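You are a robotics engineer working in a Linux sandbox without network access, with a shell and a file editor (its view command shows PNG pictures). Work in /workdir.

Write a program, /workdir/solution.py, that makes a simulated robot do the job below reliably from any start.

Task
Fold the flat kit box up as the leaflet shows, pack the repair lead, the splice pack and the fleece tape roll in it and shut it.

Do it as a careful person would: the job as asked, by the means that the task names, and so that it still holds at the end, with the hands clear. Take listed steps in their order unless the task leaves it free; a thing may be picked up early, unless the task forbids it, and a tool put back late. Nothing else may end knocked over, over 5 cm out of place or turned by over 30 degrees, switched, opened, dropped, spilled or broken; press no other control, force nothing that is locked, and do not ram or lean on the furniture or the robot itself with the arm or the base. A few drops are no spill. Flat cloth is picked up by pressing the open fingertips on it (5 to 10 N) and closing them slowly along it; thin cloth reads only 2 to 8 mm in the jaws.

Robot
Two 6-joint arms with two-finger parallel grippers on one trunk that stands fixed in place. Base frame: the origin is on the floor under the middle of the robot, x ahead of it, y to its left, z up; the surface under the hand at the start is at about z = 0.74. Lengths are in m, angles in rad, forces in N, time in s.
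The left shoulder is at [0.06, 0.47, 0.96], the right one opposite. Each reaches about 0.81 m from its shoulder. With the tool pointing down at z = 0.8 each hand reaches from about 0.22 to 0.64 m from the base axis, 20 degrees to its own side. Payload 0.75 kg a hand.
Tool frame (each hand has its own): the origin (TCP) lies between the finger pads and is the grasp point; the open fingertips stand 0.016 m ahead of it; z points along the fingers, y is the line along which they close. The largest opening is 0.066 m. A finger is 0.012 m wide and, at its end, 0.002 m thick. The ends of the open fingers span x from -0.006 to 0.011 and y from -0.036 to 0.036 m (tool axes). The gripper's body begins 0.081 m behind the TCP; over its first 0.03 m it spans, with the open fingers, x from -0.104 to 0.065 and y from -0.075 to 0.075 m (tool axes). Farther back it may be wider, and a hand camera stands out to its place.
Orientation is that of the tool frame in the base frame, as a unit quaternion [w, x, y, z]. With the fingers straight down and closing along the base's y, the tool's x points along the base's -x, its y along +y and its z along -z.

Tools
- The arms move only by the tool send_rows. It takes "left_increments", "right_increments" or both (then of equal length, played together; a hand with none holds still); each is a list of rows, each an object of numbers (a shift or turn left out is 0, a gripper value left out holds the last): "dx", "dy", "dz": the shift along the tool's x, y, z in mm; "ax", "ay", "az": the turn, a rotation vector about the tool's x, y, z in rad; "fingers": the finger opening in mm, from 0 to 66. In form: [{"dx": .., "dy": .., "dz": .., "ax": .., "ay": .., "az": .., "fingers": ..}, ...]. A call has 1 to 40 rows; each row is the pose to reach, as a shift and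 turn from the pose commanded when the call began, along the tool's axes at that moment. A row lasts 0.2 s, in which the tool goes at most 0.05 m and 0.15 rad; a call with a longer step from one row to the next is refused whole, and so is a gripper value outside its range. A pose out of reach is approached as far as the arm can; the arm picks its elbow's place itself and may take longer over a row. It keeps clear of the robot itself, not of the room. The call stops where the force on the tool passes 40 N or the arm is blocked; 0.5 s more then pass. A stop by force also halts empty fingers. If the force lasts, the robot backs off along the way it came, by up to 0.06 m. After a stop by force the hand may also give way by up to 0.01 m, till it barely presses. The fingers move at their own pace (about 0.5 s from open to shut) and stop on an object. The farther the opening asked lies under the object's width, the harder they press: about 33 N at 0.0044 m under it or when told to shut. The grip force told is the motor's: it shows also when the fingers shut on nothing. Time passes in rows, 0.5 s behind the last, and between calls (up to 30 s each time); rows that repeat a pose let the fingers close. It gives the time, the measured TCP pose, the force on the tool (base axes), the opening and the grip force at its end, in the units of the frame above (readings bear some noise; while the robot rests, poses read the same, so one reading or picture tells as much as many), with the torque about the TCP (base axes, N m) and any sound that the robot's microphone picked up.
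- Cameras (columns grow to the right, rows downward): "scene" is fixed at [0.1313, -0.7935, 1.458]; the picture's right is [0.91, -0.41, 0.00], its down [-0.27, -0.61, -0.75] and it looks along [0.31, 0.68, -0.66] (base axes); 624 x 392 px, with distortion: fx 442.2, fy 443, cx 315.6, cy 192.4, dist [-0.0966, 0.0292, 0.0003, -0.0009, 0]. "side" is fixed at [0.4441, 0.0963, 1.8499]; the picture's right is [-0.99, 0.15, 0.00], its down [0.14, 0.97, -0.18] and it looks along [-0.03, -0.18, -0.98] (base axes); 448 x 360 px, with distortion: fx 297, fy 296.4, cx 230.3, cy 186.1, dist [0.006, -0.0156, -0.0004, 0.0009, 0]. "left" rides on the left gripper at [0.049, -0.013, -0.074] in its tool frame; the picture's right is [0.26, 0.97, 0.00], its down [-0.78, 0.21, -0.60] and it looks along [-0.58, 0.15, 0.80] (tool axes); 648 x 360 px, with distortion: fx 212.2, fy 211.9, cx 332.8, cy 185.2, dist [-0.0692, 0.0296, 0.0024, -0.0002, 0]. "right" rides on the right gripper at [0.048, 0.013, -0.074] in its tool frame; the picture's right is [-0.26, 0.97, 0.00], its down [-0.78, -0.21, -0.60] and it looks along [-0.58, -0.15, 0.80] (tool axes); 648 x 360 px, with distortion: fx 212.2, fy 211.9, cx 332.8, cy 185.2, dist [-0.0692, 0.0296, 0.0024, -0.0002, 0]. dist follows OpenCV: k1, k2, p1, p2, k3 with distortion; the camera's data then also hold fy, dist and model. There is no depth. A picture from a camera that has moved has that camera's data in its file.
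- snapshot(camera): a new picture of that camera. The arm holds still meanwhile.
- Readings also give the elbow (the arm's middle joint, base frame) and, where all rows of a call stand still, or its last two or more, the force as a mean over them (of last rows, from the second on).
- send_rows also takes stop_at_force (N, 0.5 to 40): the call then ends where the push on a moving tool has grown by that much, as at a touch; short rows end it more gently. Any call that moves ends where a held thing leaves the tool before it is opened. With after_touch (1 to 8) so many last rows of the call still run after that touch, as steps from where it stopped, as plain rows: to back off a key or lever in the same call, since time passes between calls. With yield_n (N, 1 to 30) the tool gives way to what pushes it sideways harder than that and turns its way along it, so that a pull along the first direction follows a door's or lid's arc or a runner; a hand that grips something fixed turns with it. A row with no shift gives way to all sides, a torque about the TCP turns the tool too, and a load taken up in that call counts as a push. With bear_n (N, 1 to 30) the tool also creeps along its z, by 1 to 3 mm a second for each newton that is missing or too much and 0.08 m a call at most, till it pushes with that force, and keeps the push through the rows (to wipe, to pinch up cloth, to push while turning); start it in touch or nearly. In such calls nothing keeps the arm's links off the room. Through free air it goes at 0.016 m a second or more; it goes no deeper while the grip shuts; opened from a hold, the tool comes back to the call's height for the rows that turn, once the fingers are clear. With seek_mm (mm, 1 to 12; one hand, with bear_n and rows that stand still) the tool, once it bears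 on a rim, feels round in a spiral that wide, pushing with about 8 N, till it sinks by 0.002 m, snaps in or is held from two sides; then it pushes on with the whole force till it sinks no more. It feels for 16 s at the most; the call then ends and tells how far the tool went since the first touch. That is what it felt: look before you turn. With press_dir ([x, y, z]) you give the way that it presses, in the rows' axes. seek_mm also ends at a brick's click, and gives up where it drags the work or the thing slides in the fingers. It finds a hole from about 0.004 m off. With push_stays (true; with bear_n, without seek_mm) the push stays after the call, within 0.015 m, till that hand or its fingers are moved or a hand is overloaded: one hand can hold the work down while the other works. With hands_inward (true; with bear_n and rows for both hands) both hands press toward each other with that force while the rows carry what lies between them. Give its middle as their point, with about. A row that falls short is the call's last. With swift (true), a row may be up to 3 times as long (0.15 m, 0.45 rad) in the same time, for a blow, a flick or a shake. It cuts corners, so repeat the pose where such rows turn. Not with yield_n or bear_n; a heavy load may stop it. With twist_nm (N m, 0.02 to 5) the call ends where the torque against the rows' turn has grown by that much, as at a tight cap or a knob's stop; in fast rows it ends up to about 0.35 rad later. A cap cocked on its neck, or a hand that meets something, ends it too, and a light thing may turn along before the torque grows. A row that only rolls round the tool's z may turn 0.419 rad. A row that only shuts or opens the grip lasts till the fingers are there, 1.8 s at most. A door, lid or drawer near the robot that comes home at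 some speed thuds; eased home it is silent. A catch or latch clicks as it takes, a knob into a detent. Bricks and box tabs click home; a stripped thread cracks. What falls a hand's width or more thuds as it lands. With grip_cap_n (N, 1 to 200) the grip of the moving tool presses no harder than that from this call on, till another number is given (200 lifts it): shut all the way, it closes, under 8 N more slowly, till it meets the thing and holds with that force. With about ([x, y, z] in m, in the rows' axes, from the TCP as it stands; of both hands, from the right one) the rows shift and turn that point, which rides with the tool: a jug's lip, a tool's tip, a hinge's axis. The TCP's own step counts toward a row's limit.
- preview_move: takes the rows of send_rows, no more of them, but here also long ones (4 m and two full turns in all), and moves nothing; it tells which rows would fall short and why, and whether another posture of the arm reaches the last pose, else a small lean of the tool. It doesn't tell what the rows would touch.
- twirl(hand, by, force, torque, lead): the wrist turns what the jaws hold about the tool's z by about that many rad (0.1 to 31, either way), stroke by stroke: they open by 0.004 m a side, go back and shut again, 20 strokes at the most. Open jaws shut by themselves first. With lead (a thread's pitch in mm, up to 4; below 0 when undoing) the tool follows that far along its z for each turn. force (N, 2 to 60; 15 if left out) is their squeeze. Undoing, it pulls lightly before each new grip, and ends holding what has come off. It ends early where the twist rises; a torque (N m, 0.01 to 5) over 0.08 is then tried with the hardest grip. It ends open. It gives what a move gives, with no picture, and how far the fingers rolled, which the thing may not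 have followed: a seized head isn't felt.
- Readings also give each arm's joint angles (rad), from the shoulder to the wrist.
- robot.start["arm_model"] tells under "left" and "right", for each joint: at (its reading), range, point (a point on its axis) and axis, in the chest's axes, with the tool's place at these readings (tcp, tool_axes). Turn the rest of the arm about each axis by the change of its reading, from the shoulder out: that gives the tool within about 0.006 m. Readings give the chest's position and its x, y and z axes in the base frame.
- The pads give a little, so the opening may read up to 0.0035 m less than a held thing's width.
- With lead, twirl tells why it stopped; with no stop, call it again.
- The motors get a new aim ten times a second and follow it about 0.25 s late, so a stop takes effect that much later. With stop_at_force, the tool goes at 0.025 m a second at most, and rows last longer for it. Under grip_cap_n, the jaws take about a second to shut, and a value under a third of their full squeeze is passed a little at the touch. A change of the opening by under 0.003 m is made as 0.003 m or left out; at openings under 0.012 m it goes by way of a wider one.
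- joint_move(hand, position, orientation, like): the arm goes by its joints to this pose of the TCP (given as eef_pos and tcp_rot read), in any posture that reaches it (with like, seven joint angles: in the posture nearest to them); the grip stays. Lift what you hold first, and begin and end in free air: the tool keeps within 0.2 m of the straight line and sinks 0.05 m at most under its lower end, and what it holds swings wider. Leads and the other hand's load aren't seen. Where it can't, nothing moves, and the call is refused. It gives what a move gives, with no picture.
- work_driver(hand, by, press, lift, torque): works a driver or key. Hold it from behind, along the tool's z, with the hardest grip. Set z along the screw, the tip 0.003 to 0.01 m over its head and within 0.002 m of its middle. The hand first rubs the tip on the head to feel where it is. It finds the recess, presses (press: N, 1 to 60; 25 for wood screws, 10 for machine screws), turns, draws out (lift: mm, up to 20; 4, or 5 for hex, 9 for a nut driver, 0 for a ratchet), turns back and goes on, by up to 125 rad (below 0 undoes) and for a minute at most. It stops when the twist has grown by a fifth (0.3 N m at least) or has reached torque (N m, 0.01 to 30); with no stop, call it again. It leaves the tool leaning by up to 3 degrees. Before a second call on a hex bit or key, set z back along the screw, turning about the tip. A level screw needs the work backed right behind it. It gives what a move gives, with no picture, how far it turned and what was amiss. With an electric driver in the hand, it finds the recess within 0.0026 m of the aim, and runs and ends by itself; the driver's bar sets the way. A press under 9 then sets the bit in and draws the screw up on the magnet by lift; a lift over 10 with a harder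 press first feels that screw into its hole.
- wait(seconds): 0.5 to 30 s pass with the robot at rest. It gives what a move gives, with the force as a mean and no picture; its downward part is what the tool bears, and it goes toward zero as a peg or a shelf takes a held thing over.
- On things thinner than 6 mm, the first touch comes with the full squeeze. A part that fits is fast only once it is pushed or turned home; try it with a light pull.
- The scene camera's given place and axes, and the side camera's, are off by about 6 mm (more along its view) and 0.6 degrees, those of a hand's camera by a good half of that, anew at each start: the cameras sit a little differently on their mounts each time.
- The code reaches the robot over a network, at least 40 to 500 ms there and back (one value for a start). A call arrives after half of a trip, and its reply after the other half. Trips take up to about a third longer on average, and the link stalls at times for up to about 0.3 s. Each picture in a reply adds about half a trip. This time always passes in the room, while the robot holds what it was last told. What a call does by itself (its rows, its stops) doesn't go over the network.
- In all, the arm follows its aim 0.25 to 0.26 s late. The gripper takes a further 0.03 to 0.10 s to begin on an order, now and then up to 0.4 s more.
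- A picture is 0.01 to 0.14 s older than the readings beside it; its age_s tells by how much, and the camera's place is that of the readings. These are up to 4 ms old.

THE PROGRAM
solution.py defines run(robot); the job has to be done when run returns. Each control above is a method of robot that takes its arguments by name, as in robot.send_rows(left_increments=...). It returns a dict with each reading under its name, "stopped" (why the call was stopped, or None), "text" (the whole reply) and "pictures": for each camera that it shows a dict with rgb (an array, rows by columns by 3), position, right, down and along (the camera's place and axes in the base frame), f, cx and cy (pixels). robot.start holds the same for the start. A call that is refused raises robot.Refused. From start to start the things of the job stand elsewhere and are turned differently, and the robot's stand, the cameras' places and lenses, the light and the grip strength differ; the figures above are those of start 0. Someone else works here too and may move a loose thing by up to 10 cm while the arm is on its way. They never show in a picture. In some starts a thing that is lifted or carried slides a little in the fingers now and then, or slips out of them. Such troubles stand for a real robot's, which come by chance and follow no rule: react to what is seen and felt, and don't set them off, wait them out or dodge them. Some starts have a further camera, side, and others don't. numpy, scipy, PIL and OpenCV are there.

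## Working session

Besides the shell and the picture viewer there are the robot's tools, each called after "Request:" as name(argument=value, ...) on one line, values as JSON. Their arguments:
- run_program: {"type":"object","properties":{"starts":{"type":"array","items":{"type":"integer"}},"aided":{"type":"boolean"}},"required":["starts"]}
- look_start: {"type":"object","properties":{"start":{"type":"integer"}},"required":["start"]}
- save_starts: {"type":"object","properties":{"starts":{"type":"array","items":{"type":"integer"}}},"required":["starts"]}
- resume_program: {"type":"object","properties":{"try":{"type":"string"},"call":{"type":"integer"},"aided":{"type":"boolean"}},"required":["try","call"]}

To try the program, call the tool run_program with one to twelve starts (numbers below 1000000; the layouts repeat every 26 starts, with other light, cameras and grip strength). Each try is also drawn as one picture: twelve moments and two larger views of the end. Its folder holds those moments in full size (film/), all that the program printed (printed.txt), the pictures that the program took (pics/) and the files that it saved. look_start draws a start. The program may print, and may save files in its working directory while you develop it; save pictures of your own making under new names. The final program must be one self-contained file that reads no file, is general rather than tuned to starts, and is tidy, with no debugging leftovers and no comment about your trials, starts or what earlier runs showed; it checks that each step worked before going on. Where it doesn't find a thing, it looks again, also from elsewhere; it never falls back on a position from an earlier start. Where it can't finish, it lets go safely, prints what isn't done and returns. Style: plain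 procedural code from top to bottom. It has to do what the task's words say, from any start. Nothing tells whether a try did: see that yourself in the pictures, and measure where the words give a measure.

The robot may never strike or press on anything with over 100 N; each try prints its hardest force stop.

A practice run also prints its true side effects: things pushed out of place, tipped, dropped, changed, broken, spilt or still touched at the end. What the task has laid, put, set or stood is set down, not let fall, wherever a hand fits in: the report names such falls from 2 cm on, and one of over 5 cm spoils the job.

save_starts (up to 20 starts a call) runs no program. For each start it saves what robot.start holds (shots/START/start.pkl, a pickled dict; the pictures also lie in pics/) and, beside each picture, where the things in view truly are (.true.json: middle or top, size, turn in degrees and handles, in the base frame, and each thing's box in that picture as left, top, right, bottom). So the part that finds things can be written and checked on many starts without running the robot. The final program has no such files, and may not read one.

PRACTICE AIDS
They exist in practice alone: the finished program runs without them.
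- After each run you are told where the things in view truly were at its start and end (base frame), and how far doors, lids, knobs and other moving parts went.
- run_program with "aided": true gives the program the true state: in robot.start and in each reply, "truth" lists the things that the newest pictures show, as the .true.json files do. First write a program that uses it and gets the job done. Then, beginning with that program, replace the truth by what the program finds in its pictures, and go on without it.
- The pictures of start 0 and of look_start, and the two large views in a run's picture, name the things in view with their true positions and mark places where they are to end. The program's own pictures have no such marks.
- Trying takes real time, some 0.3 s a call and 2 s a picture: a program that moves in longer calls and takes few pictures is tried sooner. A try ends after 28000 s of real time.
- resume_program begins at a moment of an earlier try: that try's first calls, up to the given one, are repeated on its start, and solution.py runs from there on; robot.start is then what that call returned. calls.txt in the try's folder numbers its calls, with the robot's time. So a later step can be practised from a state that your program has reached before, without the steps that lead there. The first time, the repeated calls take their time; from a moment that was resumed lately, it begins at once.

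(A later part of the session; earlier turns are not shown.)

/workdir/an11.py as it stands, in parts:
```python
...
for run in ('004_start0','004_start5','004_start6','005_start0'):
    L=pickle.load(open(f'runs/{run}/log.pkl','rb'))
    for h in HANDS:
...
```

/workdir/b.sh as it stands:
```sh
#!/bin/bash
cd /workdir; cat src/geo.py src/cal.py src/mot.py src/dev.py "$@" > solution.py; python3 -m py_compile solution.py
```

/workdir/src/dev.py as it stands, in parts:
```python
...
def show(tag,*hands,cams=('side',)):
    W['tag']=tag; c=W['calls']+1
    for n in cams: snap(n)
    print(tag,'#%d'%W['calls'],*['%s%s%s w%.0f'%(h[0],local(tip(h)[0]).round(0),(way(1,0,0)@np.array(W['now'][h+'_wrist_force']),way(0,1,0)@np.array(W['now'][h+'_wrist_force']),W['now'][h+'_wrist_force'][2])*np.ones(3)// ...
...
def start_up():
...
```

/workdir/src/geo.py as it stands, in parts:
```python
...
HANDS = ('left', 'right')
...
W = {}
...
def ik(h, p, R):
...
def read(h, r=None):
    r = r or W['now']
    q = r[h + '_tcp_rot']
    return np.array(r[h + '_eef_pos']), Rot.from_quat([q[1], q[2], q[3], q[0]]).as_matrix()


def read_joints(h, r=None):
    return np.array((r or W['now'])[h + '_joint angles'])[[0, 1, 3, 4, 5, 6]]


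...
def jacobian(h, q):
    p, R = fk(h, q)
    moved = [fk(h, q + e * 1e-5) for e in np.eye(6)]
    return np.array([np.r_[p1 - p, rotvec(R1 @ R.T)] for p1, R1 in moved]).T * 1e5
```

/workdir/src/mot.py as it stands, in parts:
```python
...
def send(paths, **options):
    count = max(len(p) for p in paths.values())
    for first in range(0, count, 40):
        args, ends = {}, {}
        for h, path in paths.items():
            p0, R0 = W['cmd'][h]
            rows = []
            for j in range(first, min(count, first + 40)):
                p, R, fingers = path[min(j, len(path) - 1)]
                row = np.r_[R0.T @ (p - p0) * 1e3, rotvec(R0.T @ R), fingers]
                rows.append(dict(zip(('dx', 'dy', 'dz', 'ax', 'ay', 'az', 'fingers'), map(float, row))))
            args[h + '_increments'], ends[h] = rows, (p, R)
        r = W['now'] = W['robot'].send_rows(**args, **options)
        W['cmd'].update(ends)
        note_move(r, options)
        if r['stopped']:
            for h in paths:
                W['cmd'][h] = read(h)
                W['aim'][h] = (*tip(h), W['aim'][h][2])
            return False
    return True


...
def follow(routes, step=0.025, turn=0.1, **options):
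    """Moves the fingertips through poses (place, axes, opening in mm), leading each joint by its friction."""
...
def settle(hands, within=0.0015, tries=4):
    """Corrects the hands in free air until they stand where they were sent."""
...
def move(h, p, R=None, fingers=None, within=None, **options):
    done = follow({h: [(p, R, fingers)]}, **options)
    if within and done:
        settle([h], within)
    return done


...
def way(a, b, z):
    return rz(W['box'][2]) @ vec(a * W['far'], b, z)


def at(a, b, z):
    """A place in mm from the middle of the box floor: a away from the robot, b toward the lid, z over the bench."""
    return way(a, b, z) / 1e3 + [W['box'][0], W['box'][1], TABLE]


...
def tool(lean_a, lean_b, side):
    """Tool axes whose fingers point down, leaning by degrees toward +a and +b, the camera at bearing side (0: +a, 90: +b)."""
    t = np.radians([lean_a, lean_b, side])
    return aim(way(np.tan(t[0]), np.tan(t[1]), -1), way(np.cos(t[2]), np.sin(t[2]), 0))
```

Request:
run_program(starts=[0], aided=true)

```text
start 0: the program ran to its end; ended at 40 s after 97 calls; force stops 0; side effects: none; picture: runs/007_start0/film.png
truly, at the start (base frame, m): flat kit box middle [0.423, -0.054, 0.741], turned -179.0 degrees; repair lead middle [0.415, 0.324, 0.75], turned -129.0 degrees; flat kit box inside top [0.423, -0.056, 0.743], turned -179.0 degrees; splice pack middle [0.558, 0.316, 0.751], turned 127.0 degrees; fleece tape roll middle [0.518, -0.493, 0.749], turned 78.0 degrees; flat kit box inner wall middle [0.42, 0.126, 0.741], turned to 0.0 degrees (shut 90.0, open 0.0); flat kit box wall top middle [0.42, 0.099, 0.741], turned to -0.0 degrees (shut 90.0, open 0.0); flat kit box front wall middle [0.421,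 0.072, 0.741], turned to -0.0 degrees (shut 90.0, open 0.0); flat kit box right front ear middle [0.295, 0.071, 0.741], turned to -0.0 degrees (shut 90.0, open 0.0); flat kit box left front ear middle [0.546, 0.076, 0.741], turned to -0.0 degrees (shut 90.0, open 0.0); flat kit box right back ear middle [0.3, -0.182, 0.741], turned to 0.0 degrees (shut 90.0, open 0.0); flat kit box right side middle [0.297, -0.057, 0.741], turned to 0.0 degrees (shut 90.0, open 0.0); flat kit box back wall middle [0.426, -0.18, 0.741], turned to -0.0 degrees (shut 90.0, open 0.0); flat kit box right lid wing middle [0.312, -0.306, 0.741], turned to 0.0 degrees (shut 90.0, open 0.0); flat kit box left side middle [0.549, -0.052, 0.741], turned to 0.0 degrees (shut 90.0, open 0.0); flat kit box lid middle [0.428, -0.3, 0.741], turned to 0.0 degrees (shut 90.0, open 0.0)
truly, at the end (base frame, m): flat kit box middle [0.423, -0.054, 0.741], turned -179.0 degrees; repair lead middle [0.415, 0.324, 0.75], turned -129.0 degrees; flat kit box inside top [0.423, -0.056, 0.743], turned -179.0 degrees; splice pack middle [0.558, 0.316, 0.751], turned 127.0 degrees; fleece tape roll middle [0.518, -0.493, 0.749], turned 78.0 degrees; flat kit box inner wall middle [0.42, 0.126, 0.741], turned to 0.0 degrees (shut 90.0, open 0.0); flat kit box wall top middle [0.42, 0.099, 0.741], turned to -0.0 degrees (shut 90.0, open 0.0); flat kit box front wall middle [0.421, 0.072, 0.741], turned to -0.0 degrees (shut 90.0, open 0.0); flat kit box lid flap middle [0.43, -0.416, 0.741], turned to 0.0 degrees (shut 90.0, open 0.0); flat kit box right lid wing middle [0.312, -0.306, 0.741], turned to 0.0 degrees (shut 90.0, open 0.0); flat kit box right front ear middle [0.295, 0.071, 0.741], turned to -0.0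 degrees (shut 90.0, open 0.0); flat kit box left front ear middle [0.546, 0.076, 0.741], turned to -0.0 degrees (shut 90.0, open 0.0); flat kit box lid middle [0.428, -0.3, 0.741], turned to 0.0 degrees (shut 90.0, open 0.0); flat kit box right side middle [0.297, -0.057, 0.741], turned to 0.0 degrees (shut 90.0, open 0.0); flat kit box right back ear middle [0.3, -0.182, 0.741], turned to 0.0 degrees (shut 90.0, open 0.0); flat kit box left side middle [0.549, -0.052, 0.741], turned to 0.0 degrees (shut 90.0, open 0.0)
truly, parts that move: flat kit box inner wall turns from 90 (shut) to 0 (open) degrees: 0 at the start, 0 to 0 on the way, 0 at the end; flat kit box wall top turns from 90 (shut) to 0 (open) degrees: -0 at the start, -0 to -0 on the way, -0 at the end; flat kit box front wall turns from 90 (shut) to 0 (open) degrees: -0 at the start, -0 to -0 on the way, -0 at the end; flat kit box right front ear turns from 90 (shut) to 0 (open) degrees: -0 at the start, -0 to -0 on the way, -0 at the end; flat kit box left front ear turns from 90 (shut) to 0 (open) degrees: -0 at the start, -0 to -0 on the way, -0 at the end; flat kit box right back ear turns from 90 (shut) to 0 (open) degrees: 0 at the start, 0 to 0 on the way, 0 at the end; flat kit box right side turns from 90 (shut) to 0 (open) degrees: 0 at the start, 0 to 0 on the way, 0 at the end; flat kit box back wall turns from 90 (shut) to 0 (open) degrees: -0 at the start, -0 to -0 on the way, -0 at the end
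1], 'size': [0.08, 0.046, 0.022], 'yaw': 127.0, 'tilt': 0, 'foot_top_z': [0.74, 0.762]}, {'name': 'fleece tape roll', 'centre': [0.518, -0.493, 0.749], 'size': [0.055, 0.055, 0.019], 'yaw': 78.0, 'tilt': 0, 'foot_top_z': [0.74, 0.759]}, {'name': 'flat kit box inner wall', 'centre': [0.42, 0.126, 0.741], 'handles': [[0.419, 0.142, 0.741]], 'moves': 'turns', 'axis': [1.0, 0.02, 0.0], 'pivot': [0.42, 0.102, 0.741], 'now': 0.0, 'shut_open': [90.0, 0.0]}, {'name': 'flat kit box wall top', 'centre': [0.42, 0.099, 0.741], 'moves': 'turns', 'axis': [1.0, 0.02, 0.0], 'pivot': [0.42, 0.095, 0.741], 'now': -0.0, 'shut_open': [90.0, 0.0]}, {'name': 'flat kit box front wall', 'centre': [0.421, 0.072, 0.741], 'moves': 'turns', 'axis': [1.0, 0.02, 0.0], 'pivot': [0.421, 0.047, 0.741], 'now': -0.0, 'shut_open': [90.0, 0.0]}, {'name': 'flat kit box lid flap', 'centre': [0.43, -0.416, 0.741], 'handles': [[0.43, -0.429, 0.741]], 'moves': 'turns', 'axis': [-1.0, -0.02, 0.0], 'pivot': [0.43, -0.397, 0.741], 'now': 0.0, 'shut_open': [90.0, 0.0]}, {'name': 'flat kit box right lid wing', 'centre': [0.312, -0.306, 0.741], 'handles': [[0.299, -0.317, 0.741]], 'moves': 'turns', 'axis': [-0.02, 1.0, 0.0], 'pivot': [0.331, -0.302, 0.741], 'now': 0.0, 'shut_open': [90.0, 0.0]}, {'name': 'flat kit box right front ear', 'centre': [0.295, 0.071, 0.741], 'handles': [[0.299, 0.094, 0.741]], 'moves': 'turns', 'axis': [1.0, 0.02, 0.0], 'pivot': [0.295, 0.042, 0.741], 'now': -0.0, 'shut_open': [90.0, 0.0]}, {'name': 'flat kit box left front ear', 'centre': [0.546, 0.076, 0.741], 'handles': [[0.536, 0.098, 0.741]], 'moves': 'turns', 'axis': [1.0, 0.02, 0.0], 'pivot': [0.547, 0.046, 0.741], 'now': -0.0, 'shut_open': [90.0, 0.0]}, {'name': 'flat kit box lid', 'centre': [0.428, -0.3, 0.741], 'moves': 'turns', 'axis':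 [-1.0, -0.02, 0.0], 'pivot': [0.426, -0.204, 0.741], 'now': 0.0, 'shut_open': [90.0, 0.0]}, {'name': 'flat kit box right side', 'centre': [0.297, -0.057, 0.741], 'moves': 'turns', 'axis': [-0.02, 1.0, 0.0], 'pivot': [0.322, -0.056, 0.741], 'now': 0.0, 'shut_open': [90.0, 0.0]}, {'name': 'flat kit box right back ear', 'centre': [0.3, -0.182, 0.741], 'handles': [[0.305, -0.202, 0.741]], 'moves': 'turns', 'axis': [-1.0, -0.02, 0.0], 'pivot': [0.299, -0.155, 0.741], 'now': 0.0, 'shut_open': [90.0, 0.0]}, {'name': 'flat kit box left side', 'centre': [0.549, -0.052, 0.741], 'moves': 'turns', 'axis': [0.02, -1.0, 0.0], 'pivot': [0.525, -0.052, 0.741], 'now': 0.0, 'shut_open': [90.0, 0.0]}]}
```

```bash
cd /workdir; python3 -c "
import pickle,re
o=pickle.load(open('runs/007_start0/prev.pkl','rb'))
print(o[0]); print(o[50])
"
```

```text
(0.12, 0, 0, -15, "left hand would fall short: row 24, 25, 26 (row 24: the arm would meet the robot's body; short by 0.006 m and 0.0 rad; no clear posture reaches the last pose from here)")
(0.0, 30, 0, 15, "left hand would fall short: row 11, 12, 13, 14, 15, 16, 17, 18, 19, 20, 21, 22, 23, 24, 25, 26 (row 11: the arm would meet the robot's body; short by 0.009 m and 0.0 rad; no clear posture reaches the last pose from here)")
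```

```bash
cd /workdir; python3 -c "
import pickle,re
o=pickle.load(open('runs/007_start0/prev.pkl','rb'))
for i in range(0,len(o),4):
    s=[]
    for y,lb,side,la,t in o[i:i+4]:
        m=re.search(r'short: row ([\d, ]+) \(row \d+: ([^;]*)',t)
        if not m: s.append('all ok'); continue
        rows=[int(x) for x in m.group(1).split(',')]
        ok=[0.41-0.01*(k-1) for k in range(2,27) if k not in rows]
        s.append('%.2f-%.2f %s'%(min(ok),max(ok),m.group(2)[:22].replace('the arm would ','')) if ok else 'none '+m.group(2)[:25])
    print(y,lb,side,' | '.join(s))
"
```

```text
0.12 0 0 0.19-0.40 meet the | 0.21-0.40 meet the | 0.31-0.40 meet the | 0.34-0.40 meet the
0.12 0 90 0.22-0.40 meet the | 0.24-0.40 meet the | 0.28-0.40 meet the | none joint 6 at its end (1 is 
0.12 0 180 0.18-0.40 meet the | 0.23-0.40 meet the | 0.26-0.40 meet the | 0.28-0.40 meet the
0.12 0 -90 0.22-0.40 meet the | 0.24-0.40 meet the | 0.28-0.40 meet the | 0.30-0.40 meet the
0.12 30 0 0.19-0.39 joint 6 at its end (1  | 0.28-0.39 joint 6 at its end (1  | none joint 6 at its end (1 is  | 0.34-0.37 the arm can't take tha
0.12 30 90 0.23-0.40 meet the | 0.25-0.40 meet the | 0.28-0.40 meet the | 0.29-0.39 joint 6 at its end (1 
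0.12 30 180 0.21-0.40 meet the | 0.23-0.40 meet the | 0.26-0.40 meet the | none the arm can't take that p
0.12 30 -90 0.23-0.40 meet the | 0.25-0.40 meet the | 0.29-0.40 joint 6 at its end (1  | 0.30-0.38 the arm can't take tha
0.0 0 0 0.19-0.38 joint 2 at its end (1  | 0.21-0.40 meet the | 0.31-0.40 meet the | 0.34-0.40 meet the
0.0 0 90 0.22-0.38 the arm is stretched | 0.24-0.40 meet the | 0.28-0.40 meet the | 0.40-0.40 joint 6 at its end (1 
0.0 0 180 0.18-0.37 joint 2 at its end (1  | 0.21-0.40 meet the | 0.26-0.40 meet the | 0.28-0.40 meet the
0.0 0 -90 0.22-0.37 joint 2 at its end (1  | 0.24-0.40 meet the | 0.28-0.40 meet the | 0.30-0.40 meet the
0.0 30 0 none joint 6 at its end (1 is  | none joint 6 at its end (1 is  | 0.32-0.40 meet the | 0.34-0.40 meet the
0.0 30 90 0.23-0.40 meet the | 0.25-0.40 meet the | 0.28-0.40 meet the | none joint 6 at its end (1 is 
0.0 30 180 0.19-0.40 meet the | 0.23-0.40 meet the | 0.26-0.40 meet the | 0.28-0.40 meet the
0.0 30 -90 0.22-0.40 meet the | 0.25-0.40 meet the | 0.28-0.40 meet the | 0.30-0.40 meet the
-0.1 0 0 0.19-0.20 the arm is stretched | 0.21-0.25 the arm is stretched | none the arm is stretched | none joint 2 at its end (1 is 
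-0.1 0 90 none the arm is stretched | 0.24-0.26 the arm is stretched | 0.28-0.31 the arm is stretched | 0.32-0.35 joint 2 at its end (1 
-0.1 0 180 0.18-0.18 the arm is stretched | 0.20-0.25 the arm is stretched | 0.26-0.30 the arm is stretched | 0.28-0.33 joint 2 at its end (1 
-0.1 0 -90 none the arm is stretched | 0.24-0.24 the arm is stretched | 0.28-0.29 joint 2 at its end (1  | 0.30-0.33 joint 2 at its end (1 
-0.1 30 0 none joint 6 at its end (1 is  | none joint 6 at its end (1 is  | 0.32-0.40 meet the | 0.34-0.40 meet the
-0.1 30 90 0.23-0.38 joint 2 at its end (1  | 0.25-0.40 meet the | 0.28-0.40 meet the | 0.38-0.40 joint 6 at its end (1 
-0.1 30 180 0.19-0.37 joint 2 at its end (1  | 0.23-0.40 meet the | 0.26-0.40 meet the | 0.28-0.40 meet the
-0.1 30 -90 0.22-0.37 joint 2 at its end (1  | 0.25-0.40 meet the | 0.28-0.40 meet the | 0.30-0.40 meet the
```

```bash
cd /workdir; python3 -c "
import pickle
s=pickle.load(open('shots/0/start.pkl','rb'))
for h in ('left','right'):
    m=s['arm_model'][h]
    print(h,[ (j['at'],j['range']) for j in m['joints']] if isinstance(m,dict) and 'joints' in m else m)
print(s['text'][:1500])
"
```

```text
left {'at': [0.76323, 0.35029, 0.0, 1.35699, 0.00157, 1.4481, 0.76061], 'range': [[-3.05433, 3.05433], [-1.81514, 1.22173], [0.0, 0.0], [0.03491, 3.10669], [-3.05433, 3.05433], [-1.8326, 2.19911], [-3.05433, 3.05433]], 'point': [[0.06, 0.47, -0.048], [0.06, 0.47, 0.0], [0.06, 0.47, 0.0], [0.1748, 0.3602, 0.2613], [0.318, 0.2232, 0.2341], [0.3896, 0.1547, 0.2205], [0.3884, 0.1556, 0.1157]], 'axis': [[0.0, 0.0, -1.0], [0.6913, 0.7226, 0.0], [0.0, 0.0, 0.0], [0.6913, 0.7226, 0.0], [-0.7158, 0.6849, 0.1362], [0.6911, 0.7227, -0.0016], [0.0111, -0.0085, 0.9999]], 'slides': [False, False, False, False, False, False, False], 'tcp': [0.3874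, 0.1564, 0.0208], 'tool_axes': [[-0.9999, 0.0016, 0.0103], [0.0017, 1.0, 0.0084], [-0.0103, 0.0085, -0.9999]]}
right {'at': [0.89151, 0.21677, 0.0, 1.35141, 0.00105, 1.58528, 0.88942], 'range': [[-3.05433, 3.05433], [-1.81514, 1.22173], [0.0, 0.0], [0.03491, 3.10669], [-3.05433, 3.05433], [-1.8326, 2.19911], [-3.05433, 3.05433]], 'point': [[0.06, -0.47, -0.048], [0.06, -0.47, 0.0], [0.06, -0.47, 0.0], [0.1371, -0.3745, 0.2802], [0.2627, -0.2189, 0.2807], [0.3255, -0.1411, 0.2809], [0.3247, -0.142, 0.1762]], 'axis': [[0.0, 0.0, 1.0], [-0.7781, 0.6282, 0.0], [0.0, 0.0, 0.0], [-0.7781, 0.6282, 0.0], [0.6282, 0.7781, 0.0026], [-0.7781, 0.6282, 0.001], [-0.0083, -0.0086, -0.9999]], 'slides': [False, False, False, False, False, False, False], 'tcp': [0.3239, -0.1428, 0.0812], 'tool_axes': [[-1.0, -0.0014, 0.0075], [-0.0015, 1.0, -0.0086], [-0.0075, -0.0086, -0.9999]]}
clock: 0.0
left_eef_pos: [0.3873, 0.1566, 0.9808]
left_tcp_rot: [-0.005, 0.001, 1.0, 0.004]
left_wrist_force: [-0.8, -0.7, 0.6]
left_moment: [-0.02, -0.01, -0.02]
left_grip_width: 0.066
left_grasp_force: 0.0
left_joint angles: [0.763, 0.351, 0.0, 1.358, 0.002, 1.449, 0.761]
left_elbow: [0.175, 0.3602, 1.2208]
right_eef_pos: [0.3239, -0.1427, 1.0412]
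right_tcp_rot: [-0.004, -0.001, 1.0, -0.004]
right_wrist_force: [0.5, -0.6, -0.1]
right_moment: [0.02, -0.04, 0.02]
right_grip_width: 0.066
right_grasp_force: 0.0
right_joint angles: [0.892, 0.216, 0.0, 1.351, 0.002, 1.585, 0.89]
right_elbow: [0.1368, -0.3751, 1.2399]
chest position: [-0.0, -0.0001, 0.9599]
chest axes: [[1.0, 0.0, 0.0], [0.0, 1.0, 0.0], [0.0, 0.0, 1.0]]
```

```bash
cd /workdir; python3 - <<'EOF'
s=open('src/mot.py').read()
s=s.replace("        if r['stopped']:\n            for h in paths:","        if r['stopped'] or 'out of reach' in r['text']:\n            for h in paths:")
s+='''

def by_finger(p, R, toward, opening):
    """The pose that puts the tip of the finger on the side toward at p."""
    return p - R[:, 1] * np.sign(R[:, 1] @ toward) * opening / 2e3, R, opening
'''
open('src/mot.py','w').write(s)
EOF
cat > src/e3.py <<'EOF'
def main():
    F,L=start_up()
    R=tool(12,15,-90); out=way(-1,0,0)
    def fing(a,z,R=R,w=66): return by_finger(at(a,-40,z),R,out,w)
    follow({L:[(at(20,70,40),tool(15,-25,90),0)],F:[fing(-158,40)]}); settle(HANDS); show('above',F,L,cams=())
    move(L,at(20,70,3),step=0.01,within=0.001); move(L,at(20,70,-4),step=0.005); move(F,*fing(-158,5),within=0.001,step=0.01); move(F,*fing(-158,0),step=0.005); show('down',F,L,cams=())
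    move(F,*fing(-147,0),step=0.003); show('touch',F,L)
    def arc(deg,r,R=R,w=66): return fing(-101.5-r*np.cos(np.radians(deg)),1.5+r*np.sin(np.radians(deg)),R,w)
    follow({F:[arc(8,45),arc(16,44)]},step=0.002); show('lift',F,L,cams=('side','left'))
    follow({F:[arc(25,40),arc(40,34)]},step=0.003); show('lift2',F,L,cams=('side','scene','left'))
    follow({F:[arc(50,34,w=40)]},step=0.003)
    for deg in (60,90,105,120,135):
        follow({F:[arc(d,34,tool(12-max(0,d-90)*0.8,15,-90),40) for d in range(50,deg+1,5)]},step=0.005); show('bend%d'%deg,F,L)
        follow({F:[arc(d,34,tool(12-max(0,d-90)*0.8,15,-90),40) for d in range(deg,29,-5)]},step=0.005); show('back',F,L)
    robot=W['robot']; robot.wait(seconds=20); show('waited',F,L,cams=('side','scene','left'))
EOF
./b.sh src/e3.py
```

```text
(no output)
```

Request:
run_program(starts=[0], aided=true)

```text
start 0: the program ran to its end; ended at 119 s after 62 calls; force stops 1, the hardest at 40 N; side effects: kit box is still touched; picture: runs/008_start0/film.png
truly, at the start (base frame, m): flat kit box middle [0.423, -0.054, 0.741], turned -179.0 degrees; repair lead middle [0.415, 0.324, 0.75], turned -129.0 degrees; flat kit box inside top [0.423, -0.056, 0.743], turned -179.0 degrees; splice pack middle [0.558, 0.316, 0.751], turned 127.0 degrees; fleece tape roll middle [0.518, -0.493, 0.749], turned 78.0 degrees; flat kit box inner wall middle [0.42, 0.126, 0.741], turned to 0.0 degrees (shut 90.0, open 0.0); flat kit box wall top middle [0.42, 0.099, 0.741], turned to -0.0 degrees (shut 90.0, open 0.0); flat kit box front wall middle [0.421, 0.072, 0.741], turned to -0.0 degrees (shut 90.0, open 0.0); flat kit box right front ear middle [0.295, 0.071, 0.741], turned to -0.0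 degrees (shut 90.0, open 0.0); flat kit box left front ear middle [0.546, 0.076, 0.741], turned to -0.0 degrees (shut 90.0, open 0.0); flat kit box right back ear middle [0.3, -0.182, 0.741], turned to 0.0 degrees (shut 90.0, open 0.0); flat kit box right side middle [0.297, -0.057, 0.741], turned to 0.0 degrees (shut 90.0, open 0.0); flat kit box back wall middle [0.426, -0.18, 0.741], turned to -0.0 degrees (shut 90.0, open 0.0); flat kit box right lid wing middle [0.312, -0.306, 0.741], turned to 0.0 degrees (shut 90.0, open 0.0); flat kit box left side middle [0.549, -0.052, 0.741], turned to 0.0 degrees (shut 90.0, open 0.0); flat kit box lid middle [0.428, -0.3, 0.741], turned to 0.0 degrees (shut 90.0, open 0.0)
truly, at the end (base frame, m): flat kit box middle [0.427, -0.049, 0.741], turned -179.0 degrees; repair lead middle [0.415, 0.324, 0.75], turned -129.0 degrees; flat kit box inside top [0.427, -0.051, 0.743], turned -179.0 degrees; splice pack middle [0.558, 0.316, 0.751], turned 127.0 degrees; fleece tape roll middle [0.518, -0.493, 0.749], turned 78.0 degrees; flat kit box right side middle [0.302, -0.052, 0.742], turned to 0.7 degrees (shut 90.0, open 0.0); flat kit box back wall middle [0.43, -0.175, 0.742], turned to 0.1 degrees (shut 90.0, open 0.0); flat kit box right front ear middle [0.3, 0.076, 0.742], turned to -0.0 degrees (shut 90.0, open 0.0); flat kit box left back ear middle [0.555, -0.172, 0.742], turned to 0.1 degrees (shut 90.0, open 0.0); flat kit box left side middle [0.553, -0.047, 0.742], turned to 0.1 degrees (shut 90.0, open 0.0); flat kit box front wall middle [0.425, 0.076, 0.742], turned to 0.1 degrees (shut 90.0, open 0.0); flat kit box right back ear middle [0.304, -0.177, 0.742], turned to 0.1 degrees (shut 90.0, open 0.0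); flat kit box wall top middle [0.425, 0.104, 0.742], turned to -0.0 degrees (shut 90.0, open 0.0); flat kit box lid middle [0.432, -0.296, 0.742], turned to -0.1 degrees (shut 90.0, open 0.0); flat kit box inner wall middle [0.424, 0.131, 0.742], turned to -0.0 degrees (shut 90.0, open 0.0); flat kit box left lid wing middle [0.548, -0.297, 0.742], turned to -0.0 degrees (shut 90.0, open 0.0)
truly, parts that move: flat kit box inner wall turns from 90 (shut) to 0 (open) degrees: 0 at the start, 0 to 0 on the way, -0 at the end; flat kit box wall top turns from 90 (shut) to 0 (open) degrees: -0 at the start, -0 to -0 on the way, -0 at the end; flat kit box front wall turns from 90 (shut) to 0 (open) degrees: -0 at the start, -0 to 0.2 on the way, 0.1 at the end; flat kit box right front ear turns from 90 (shut) to 0 (open) degrees: -0 at the start, -0 to -0 on the way, -0 at the end; flat kit box left front ear turns from 90 (shut) to 0 (open) degrees: -0 at the start, -0 to -0 on the way, -0 at the end; flat kit box right back ear turns from 90 (shut) to 0 (open) degrees: 0 at the start, 0 to 0.1 on the way, 0.1 at the end; flat kit box right side turns from 90 (shut) to 0 (open) degrees: 0 at the start, 0 to 0.7 on the way, 0.7 at the end; flat kit box back wall turns from 90 (shut) to 0 (open) degrees: -0 at the start, -0 to 0.1 on the way, 0.1 at the end
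box [ 432.25  -51.22 3163.5 ]
above #18 l[-125.  -41.   46.][ 7. 17. -7.] w66 r[20. 68. 40.][-8.  3.  2.] w0  | box [0.423, -0.054, 0.741] -179.0 t0
down #28 l[-126.  -39.    9.][0. 3. 8.] w66 r[25. 67.  6.][-10.   9.  22.] w0  | box [0.423, -0.054, 0.741] -179.0 t0
touch #30 l[-120.  -39.    8.][-13. -17.   8.] w66 r[25. 66.  6.][-9. 10. 22.] w0  | box [0.425, -0.051, 0.741] -179.0 t0
lift #33 l[-113.  -41.   19.][-2. -3. -9.] w66 r[24. 66.  5.][-8.  8. 22.] w0  | box [0.425, -0.051, 0.741] -179.0 t0
lift2 #37 l[-96. -40.  30.][ -7. -13.  -1.] w66 r[25. 65.  6.][-7.  7. 22.] w0  | box [0.425, -0.05, 0.741] -179.0 t0
bend60 #40 l[-99. -41.  34.][-4. -4. -8.] w40 r[25. 64.  7.][-10.   9.  20.] w0  | box [0.426, -0.05, 0.741] -179.0 t0
back #42 l[-110.  -41.   24.][2. 3. 5.] w40 r[25. 65.  6.][-9.  6. 20.] w0  | box [0.426, -0.05, 0.741] -179.0 t0
bend90 #44 l[-83. -41.  39.][-10. -16.   2.] w40 r[26. 64.  6.][-8.  6. 21.] w0  | box [0.426, -0.05, 0.741] -179.0 t0
back #46 l[-109.  -40.   23.][1. 3. 4.] w40 r[25. 64.  6.][-7.  5. 20.] w0  | box [0.426, -0.05, 0.741] -179.0 t0
bend105 #48 l[-73. -41.  34.][-12. -18.   2.] w40 r[25. 64.  5.][-6.  4. 20.] w0  | box [0.426, -0.049, 0.741] -179.0 t0
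back #50 l[-109.  -41.   23.][2. 4. 4.] w40 r[25. 64.  5.][-4.  5. 20.] w0  | box [0.426, -0.049, 0.741] -179.0 t0
bend120 #52 l[-68. -32.  37.][-19. -20.   8.] w40 r[26. 65.  5.][-4.  5. 19.] w0  | box [0.426, -0.049, 0.741] -179.0 t0
back #54 l[-110.  -40.   24.][3. 3. 4.] w40 r[26. 64.  6.][-2.  3. 19.] w0  | box [0.426, -0.049, 0.741] -179.0 t0
  call 55 ['stopped in row 20 (left hand): the force on the tool passed its limit at 40 N (the readings are from after the stop) (hand on the other arm); the commanded pose is now the measured one']
bend135 #56 l[-65. -19.  48.][13. 14.  1.] w40 r[27. 64.  6.][-6.  3.  2.] w0  | box [0.427, -0.05, 0.741] -179.0 t0
back #58 l[-111.  -42.   28.][2. 4. 5.] w40 r[27. 64.  7.][-2.  0.  1.] w0  | box [0.427, -0.049, 0.741] -179.0 t0
waited #61 l[-111.  -42.   28.][2. 4. 5.] w40 r[27. 64.  7.][-2.  0.  1.] w0  | box [0.427, -0.049, 0.741] -179.0 t0
```

```bash
cd /workdir; cat > sheet.py <<'EOF'
import sys,pickle,cv2,numpy as np
# usage: sheet.py run [camera filter] [first call] [last call] -> v/a.jpg
L=pickle.load(open(sys.argv[1]+'/log.pkl','rb'))
cams=sys.argv[2].split(',') if len(sys.argv)>2 else None
calls=[int(x) for x in sys.argv[3].split(',')] if len(sys.argv)>3 and ',' in sys.argv[3] else None
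lo,hi=(int(x) for x in sys.argv[3].split('-')) if len(sys.argv)>3 and '-' in sys.argv[3] else (0,9999)
cols=int(sys.argv[4]) if len(sys.argv)>4 else 2
ims=[]
for e in L:
    if e[0]=='snap' and (not cams or cams==['all'] or e[1] in cams) and lo<=e[5]<=hi and (not calls or e[5] in calls):
        im=np.ascontiguousarray(e[2]['rgb'][...,::-1]); c=np.zeros((392,648,3),np.uint8); c[:im.shape[0],:im.shape[1]]=im
        cv2.putText(c,'%d %s %s'%(e[5],e[1],e[6]),(4,385),0,0.6,(0,255,255),2); ims.append(c)
while len(ims)%cols: ims.append(ims[0]*0)
S=np.vstack([np.hstack(ims[i:i+cols]) for i in range(0,len(ims),cols)])
if S.shape[1]>1500: S=cv2.resize(S,None,fx=1500/S.shape[1],fy=1500/S.shape[1],interpolation=cv2.INTER_AREA)
cv2.imwrite('v/a.jpg',S); print(S.shape)
EOF
python3 sheet.py runs/008_start0 left,scene 30-62
```

```text
(1176, 1296, 3)
```

View /workdir/v/a.jpg

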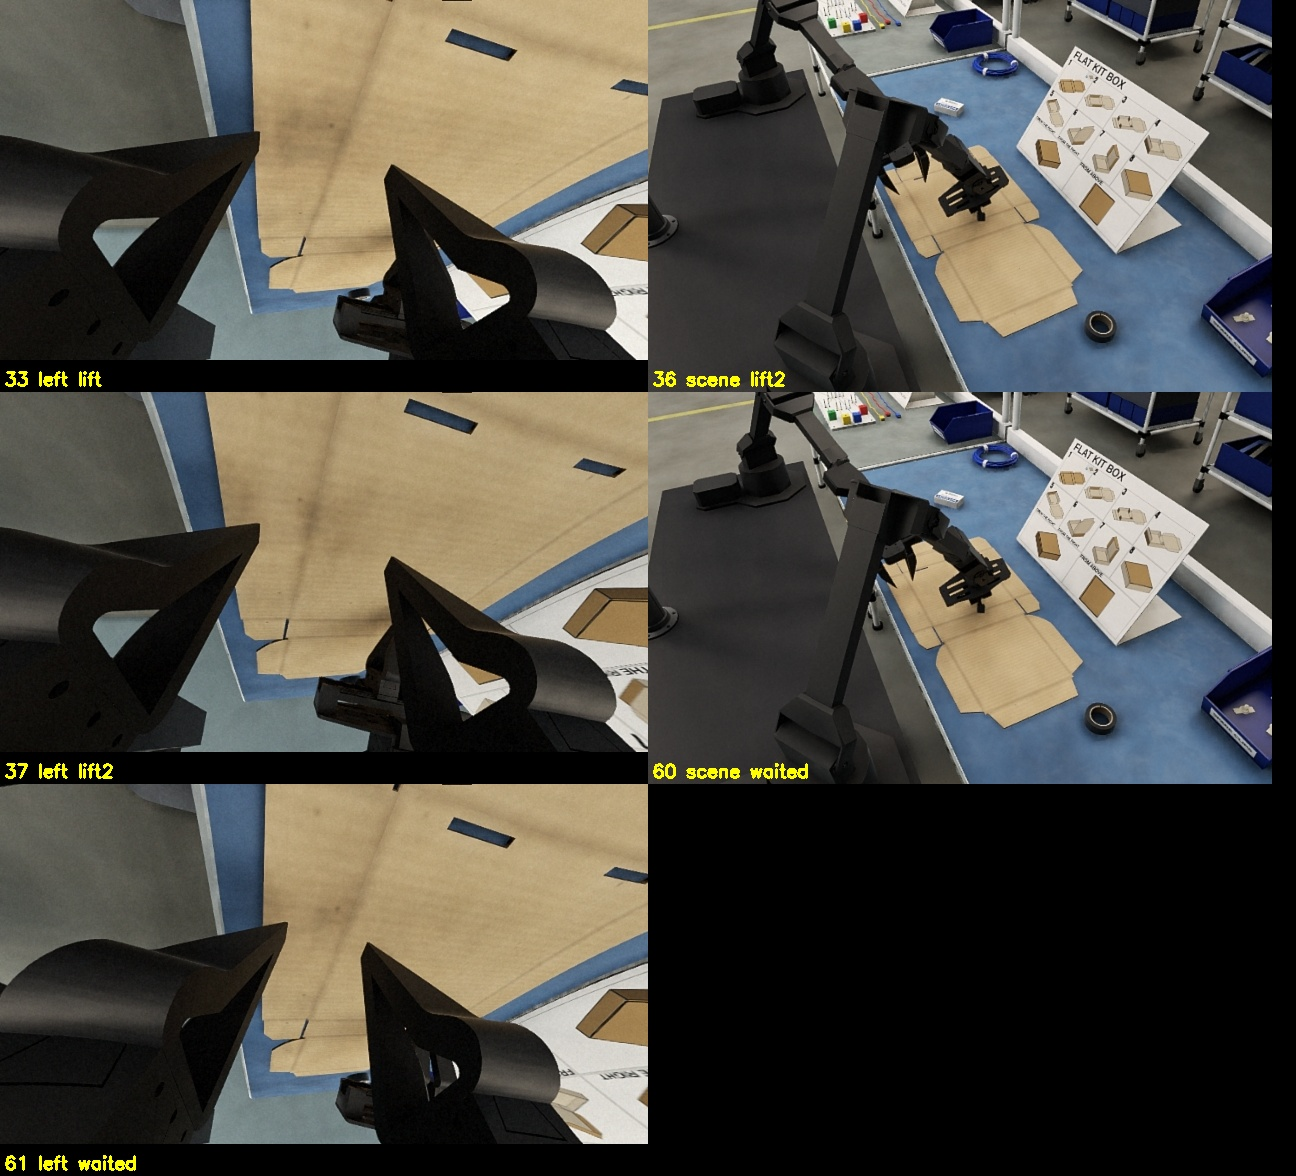

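```bash
cd /workdir; cat > an_k.py <<'EOF'
exec(open('src/geo.py').read())
import glob
D={h:[] for h in HANDS}
for f in ['runs/006_start0/log.pkl','runs/008_start0/log.pkl']:
    L=pickle.load(open(f,'rb'))
    for e in L:
        if e[0]=='move':
            cmd,r=e[1],e[2]
            if r['stopped'] or 'out of reach' in r['text']: break
            for h in HANDS:
                q=read_joints(h,r); qc=ik(h,*cmd[h])
                tau=jacobian(h,q).T@np.r_[r[h+'_wrist_force'],r[h+'_moment']]
                D[h].append(np.r_[q-qc,tau])
for h in HANDS:
    d=np.array(D[h]); print(h,len(d))
    for j in range(6):
        A=np.c_[d[:,j],np.ones(len(d))]; k=np.linalg.lstsq(A,d[:,6+j],rcond=None)[0]
        print(j+1,'K %.1f off %.2f res %.2f  range dq %.0f..%.0f tau %.2f..%.2f'%(k[0],k[1],np.std(A@k-d[:,6+j]),d[:,j].min()*1e3,d[:,j].max()*1e3,d[:,6+j].min(),d[:,6+j].max()))
import matplotlib; matplotlib.use('Agg'); import matplotlib.pyplot as P
f,ax=P.subplots(2,3,figsize=(12,7))
for j in range(6):
    for h in HANDS:
        d=np.array(D[h]); ax.flat[j].plot(d[:,j]*1e3,d[:,6+j],'.')
P.savefig('v/a.png',dpi=70)
EOF
python3 an_k.py
```

```text
left 35
1 K 174.3 off 0.43 res 0.64  range dq -7..13 tau -0.99..3.44
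2 K 45.4 off -0.12 res 2.00  range dq -23..36 tau -4.37..4.97
3 K 451.5 off 2.51 res 1.44  range dq -17..12 tau -5.44..6.04
4 K -8.3 off -0.09 res 0.28  range dq -18..17 tau -0.68..0.72
5 K -307.0 off 1.68 res 1.85  range dq -9..12 tau -3.30..4.36
6 K 6.5 off -0.01 res 0.10  range dq -33..16 tau -0.65..0.08
right 35
1 K 235.2 off 0.03 res 0.63  range dq -6..4 tau -1.26..1.79
2 K 290.8 off 2.83 res 1.26  range dq -44..-9 tau -9.71..2.20
3 K 304.9 off 1.71 res 1.00  range dq -19..12 tau -5.41..5.02
4 K 5.5 off 0.04 res 0.22  range dq -14..14 tau -0.50..0.42
5 K -147.2 off 0.83 res 1.00  range dq -10..7 tau -1.46..3.52
6 K -2.5 off -0.03 res 0.05  range dq -10..22 tau -0.15..0.09Traceback (most recent call last):
  File "/workdir/an_k.py", line 19, in <module>
    import matplotlib; matplotlib.use('Agg'); import matplotlib.pyplot as P
    ^^^^^^^^^^^^^^^^^
ModuleNotFoundError: No module named 'matplotlib'
```

```bash
cd /workdir; cat > an_k.py <<'EOF'
exec(open('src/geo.py').read())
np.set_printoptions(precision=1)
L=pickle.load(open('runs/008_start0/log.pkl','rb'))
for h in HANDS:
  print(h)
  for e in L:
    if e[0]=='move':
        cmd,r=e[1],e[2]
        if r['stopped'] or 'out of reach' in r['text']: break
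        q=read_joints(h,r); qc=ik(h,*cmd[h])
        tau=jacobian(h,q).T@np.r_[r[h+'_wrist_force'],r[h+'_moment']]
        if h=='left' or e[4]<30: print(e[4],(q-qc)*1e3,tau,np.array(r[h+'_wrist_force']),np.array(r[h+'_moment'])*10,(read(h,r)[0]-cmd[h][0])*1e3)
EOF
python3 an_k.py
```

```text
left
1 [  3.9  24.2 -13.5  -1.9   7.6   6.1] [ 0.2 -0.4 -5.1  0.1 -3.1 -0. ] [ 12.3 -12.    0.8] [ 2.8  2.  -0.4] [ 0.2 -1.8 -6.1]
4 [  1.3 -12.8  12.3  -1.2  -9.3   2.8] [ 2.1  2.5  6.  -0.2  4.4 -0. ] [-21.7  11.5  -2.3] [-0.4 -2.5  0.4] [-1.1 -0.1  2.8]
7 [ -2.  -11.9   6.    3.5  -1.6  -4.8] [-1.   1.4  5.2  0.5  2.8  0. ] [-8.8 12.9 -0.7] [-2.9 -0.7 -0.6] [-0.5  1.1  3.5]
10 [  2.4 -14.   10.4  -1.1  -8.3   2.3] [ 2.1  0.8  4.9 -0.7  3.1  0. ] [-17.1   7.1  -0.6] [ 0.7 -2.7  1.1] [-1.5 -0.3  3.2]
13 [ -3.  -12.3 -11.2   5.9   6.2  -8.6] [ 0.  -2.5 -2.5 -0.5 -0.4  0. ] [ 2.3 -2.6  5.5] [2.3 1.2 1.4] [ 3.1 -2.   8.3]
16 [ -2.3  -7.    2.4 -17.6   9.1  10.7] [-0.   0.7  4.8  0.   3.1 -0.1] [-7.1 14.   4.1] [ 3.7  0.6 -0.1] [2.6 3.1 3.4]
17 [ -1.8  32.7 -16.7 -11.7   9.2   6.3] [ 0.3  0.3 -4.7 -0.1 -2.9 -0. ] [  7.8 -16.6  -5.6] [2.9 1.2 0.2] [  1.6   2.5 -12.8]
18 [ -1.8  31.9 -13.9  -2.9   8.7  -6.6] [ 0.3  0.7 -4.8  0.  -3.2  0. ] [  8.3 -17.7  -7. ] [1.  1.5 0.3] [ -0.    2.1 -13.5]
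19 [ -1.8  31.9 -13.9  -2.9   8.7  -6.6] [ 0.1  0.4 -4.4 -0.  -2.9  0. ] [  7.6 -15.4  -5.7] [0.8 1.  0.2] [ -0.    2.5 -13.2]
20 [ -1.8  30.9 -11.9  -2.9   8.7  -6.6] [ 0.3  0.6 -4.1  0.  -2.7  0. ] [  6.9 -14.8  -5.8] [0.9 1.1 0.4] [  0.4   2.8 -13.1]
21 [ -1.8  30.9 -11.9  -2.9   8.7  -6.6] [ 0.3  1.3 -1.7  0.1 -1.5  0. ] [ 3.4 -8.3 -5.2] [-0.2  0.2  0.4] [  0.4   2.9 -13. ]
22 [ -1.8  30.9 -11.9  -2.9   8.7  -6.6] [-0.2  1.1 -1.8 -0.  -1.5  0.1] [ 4.3 -7.8 -4.9] [-0.5  0.1  0.7] [  0.5   2.9 -12.7]
23 [ -1.8  28.9 -11.9  -2.9   8.7  -6.6] [-0.1  1.6 -1.4 -0.  -1.4 -0. ] [ 4.1 -7.6 -5.7] [-0.4  0.4 -0.3] [  0.2   2.9 -12.6]
24 [ -1.8  28.9 -11.9  -2.9   8.7  -6.6] [-0.3  1.3 -1.7 -0.1 -1.4  0. ] [ 4.4 -7.7 -5.1] [-0.2  0.1  0.4] [  0.3   2.8 -12.3]
25 [-1.8 -9.  -7.2 -6.3  1.9 -2.4] [-0.2 -3.5 -3.2 -0.1 -0.9  0. ] [ 2.6 -4.5  5.4] [2.8 2.1 0.4] [ 3.7 -3.   7.6]
26 [ -1.8  -6.5   0.2 -15.3   6.5   8.3] [ 0.   1.   5.1  0.1  2.8 -0. ] [-7.7 15.1  3.8] [-2.3 -1.5 -0.3] [2.6 1.7 3.1]
27 [ -1.8  34.1 -12.5 -12.8   6.2   7.4] [ 0.1  0.6 -4.5 -0.2 -2.8 -0.1] [  8.1 -16.4  -7.2] [ 3.5  0.8 -0.3] [  1.1   4.6 -14.9]
28 [ -1.8 -10.2 -12.2  -6.1   9.6  -3.7] [ 0.4 -4.4 -3.   0.  -0.5 -0.1] [ 0.8 -3.1  8. ] [ 4.1  3.3 -0.7] [ 3.8 -3.1  8.6]
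29 [ 11.7 -11.1   4.8 -13.3   6.5  16. ] [ 2.3 -0.6  5.1  0.7  3.3 -0. ] [-12.9  15.9   8.6] [-1.3  2.1 -0.9] [-4.5 -1.7  5.2]
31 [  3.7  36.2   1.  -13.9   5.6   8. ] [ 0.4  5.   3.4  0.1  0.8 -0.1] [-2.   2.6 -8.7] [-2.7 -1.5 -0.7] [ -4.    7.1 -19.6]
34 [  3.7   5.2   0.8 -15.2   3.4  15.1] [-0.2  2.5  4.9  0.1  2.4  0.1] [-6.7 12.2 -0.7] [-2.9 -1.4  0.5] [-0.8  1.7 -2.7]
38 [ -4.6  34.4 -13.8  -8.2  11.3   4.8] [-0.3 -0.2 -5.4 -0.1 -3.3  0. ] [ 10.5 -17.8  -5.8] [2.7 2.2 0.3] [  1.5   4.3 -15. ]
39 [  2.   34.3   0.5 -15.6   9.    5.1] [ 0.8  4.5  3.6  0.2  1.  -0. ] [-3.5  3.3 -7.4] [-2.5 -1.9 -0.3] [ -3.    6.7 -18.7]
41 [ -5.7 -12.1  -5.1  -5.   -2.    0.6] [-0.3 -3.5 -3.  -0.1 -0.9  0.1] [ 2.5 -3.8  5.6] [2.6 1.8 0.6] [ 5.8 -1.5  7.9]
43 [ 1.6 -7.6  3.1 -9.   4.1  4.3] [ 0.2  1.6  5.5  0.1  3.  -0. ] [-9.6 15.3  2. ] [-2.5 -2.1 -0.2] [-0.2  0.7  3.4]
45 [ -4.7  -7.1 -14.1 -12.    8.    1.6] [-0.2 -2.8 -2.3 -0.  -0.6  0.1] [ 1.9 -3.   4.7] [3.2 1.9 0.7] [ 5.3 -2.5  7.9]
47 [  2.7  -8.9   4.1 -14.9   3.    3.7] [ 0.5  1.9  6.  -0.4  3.7 -0. ] [-11.6  17.1   2.5] [-1.2 -2.   0.4] [0.1 0.9 3.4]
49 [ -4.7  -8.1 -12.1 -14.    8.    1.6] [-0.3 -3.1 -2.9 -0.1 -0.9  0. ] [ 2.9 -4.1  4.7] [2.7 2.1 0.1] [ 5.5 -2.   7.9]
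51 [ 13.  -22.8  -1.8  -3.   -2.2 -33.2] [ 3.4 -1.9  4.1 -0.   4.1 -0.7] [-18.7  19.2   8.7] [ -9.  -10.4  -1.5] [-3.  -6.7 13.2]
53 [ -4.7 -10.1 -11.1  -9.    5.    1.6] [-0.6 -3.  -2.8 -0.1 -0.8  0.1] [ 3.2 -3.7  4.5] [2.8 1.9 0.7] [ 5.1 -2.3  8. ]
right
1 [  4.1 -11.  -11.2  -0.3   6.8   8.8] [ 0.2 -1.7 -1.4  0.2  0.1  0. ] [0.5 1.4 5. ] [-1.6  3.  -0.3] [0.1 2.6 7.3]
4 [ 2.6 -9.3  4.6  0.6 -3.1  8.6] [ 1.6  2.2  5.  -0.2  3.5  0. ] [-17.6  -9.2  -2.3] [ 0.  -2.  -0.5] [-1.   1.1  3.6]
7 [ -5.8 -11.2   4.2   5.   -3.4  -8.1] [-1.1  1.1  4.4  0.3  2.4 -0. ] [ -7.1 -11.5  -0.6] [ 2.8 -0.5  1. ] [ 0.4 -1.6  3.3]
10 [  1.6 -10.5   7.6  -3.5  -5.3   1. ] [ 1.8  0.8  4.1 -0.5  2.5  0. ] [-14.2  -5.5  -0.7] [-0.6 -2.3 -0.8] [-1.1 -0.3  2.8]
13 [ -1.9 -11.4  -6.9   3.7   5.8  -5.6] [-0.4 -1.1 -0.6 -0.2  0.   0. ] [ 0.4 -1.1  2.4] [2.  0.5 0.6] [2.1 1.5 6.8]
16 [ 3.2 -8.6  3.1 -3.7 -0.8  6. ] [ 1.3 -0.7  2.5 -0.1  1.4 -0.1] [-9.2 -4.8  4.3] [ 0.  -2.7 -0.4] [-0.7  1.3  4.1]
17 [ 3.2 -8.6  1.1 -3.7 -0.8  6. ] [ 0.4 -0.7  2.  -0.2  1.  -0.1] [-6.9 -5.   3.7] [ 0.2 -2.4 -0.4] [-0.5  1.3  4.1]
18 [ 3.2 -8.6  1.1 -3.7  0.2  6. ] [ 1.3 -0.2  2.2 -0.1  1.3 -0.1] [-7.9 -3.7  2.9] [-0.1 -2.3 -0.1] [-0.3  1.3  4.1]
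19 [  2.4 -15.2   0.4  -9.8   6.7  10.7] [ 0.2 -2.1 -0.1 -0.   0.6 -0.1] [-2.4 -2.   5.9] [-1.   2.8  1.9] [0.2 1.7 7.2]
20 [  1.9 -18.1  -9.2  -2.9   4.3   1. ] [-0.5 -4.  -3.3  0.3 -0.7 -0. ] [3.8 1.8 6.6] [-0.5  2.5  1.2] [ 4.9  4.9 11.7]
21 [  0.9 -21.4 -12.3   4.6  -4.1  -4.5] [-0.  -4.1 -2.1  0.2 -0.6 -0. ] [-1.  -0.5  7.5] [ 1.1 -5.  -1.6] [ 7.6  6.2 14.3]
22 [ -4.2 -24.7 -13.1  10.2  -3.5 -10.4] [-1.3 -7.  -5.4  0.3 -1.5 -0.1] [ 6.   1.7 11.7] [-1.2  1.5  1.5] [10.6  5.3 16.7]
23 [ -4.5 -28.  -14.2   2.7  -4.5  -2. ] [-0.9 -6.3 -3.9  0.3 -0.8 -0.1] [ 2.4 -0.4 11.8] [-0.3  1.2  1.1] [11.9  5.8 18.8]
24 [ -2.9 -44.4  -7.4 -13.7   3.5  18. ] [-0.6 -8.6  0.3 -0.2  1.5 -0.1] [-11.8 -12.4  23.7] [-2.2  1.2  1.1] [10.1  5.1 24.6]
25 [ -2.9 -44.4  -7.4 -12.7   3.5  18. ] [-0.9 -9.  -0.6 -0.1  1.1 -0.1] [ -9.6 -11.2  23.4] [-2.2  0.9  1.1] [10.4  5.5 24.6]
26 [ -2.9 -43.4  -9.4 -12.7   3.5  18. ] [-0.7 -9.  -0.8 -0.1  1.  -0.1] [ -9.5 -10.7  23.4] [-2.6  0.8  1.5] [10.3  5.7 24.3]
27 [ -2.9 -43.4  -9.4 -12.7   3.5  18. ] [-0.8 -9.5 -1.3 -0.   0.9 -0.1] [ -8.9 -10.2  23.9] [-2.   0.7  1. ] [10.4  5.9 24.3]
28 [ -2.9 -43.4  -9.4 -12.7   2.5  18. ] [-0.7 -8.6 -0.7 -0.1  1.  -0.1] [ -9.1 -10.2  22.2] [-1.9  1.2  1. ] [10.6  6.  24.2]
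29 [ -2.9 -43.4 -10.4 -12.7   2.5  18. ] [-1.  -8.9 -1.  -0.1  0.8 -0.1] [ -8.7 -10.5  22.7] [-1.9  0.1  0.7] [10.7  6.2 24.2]
```

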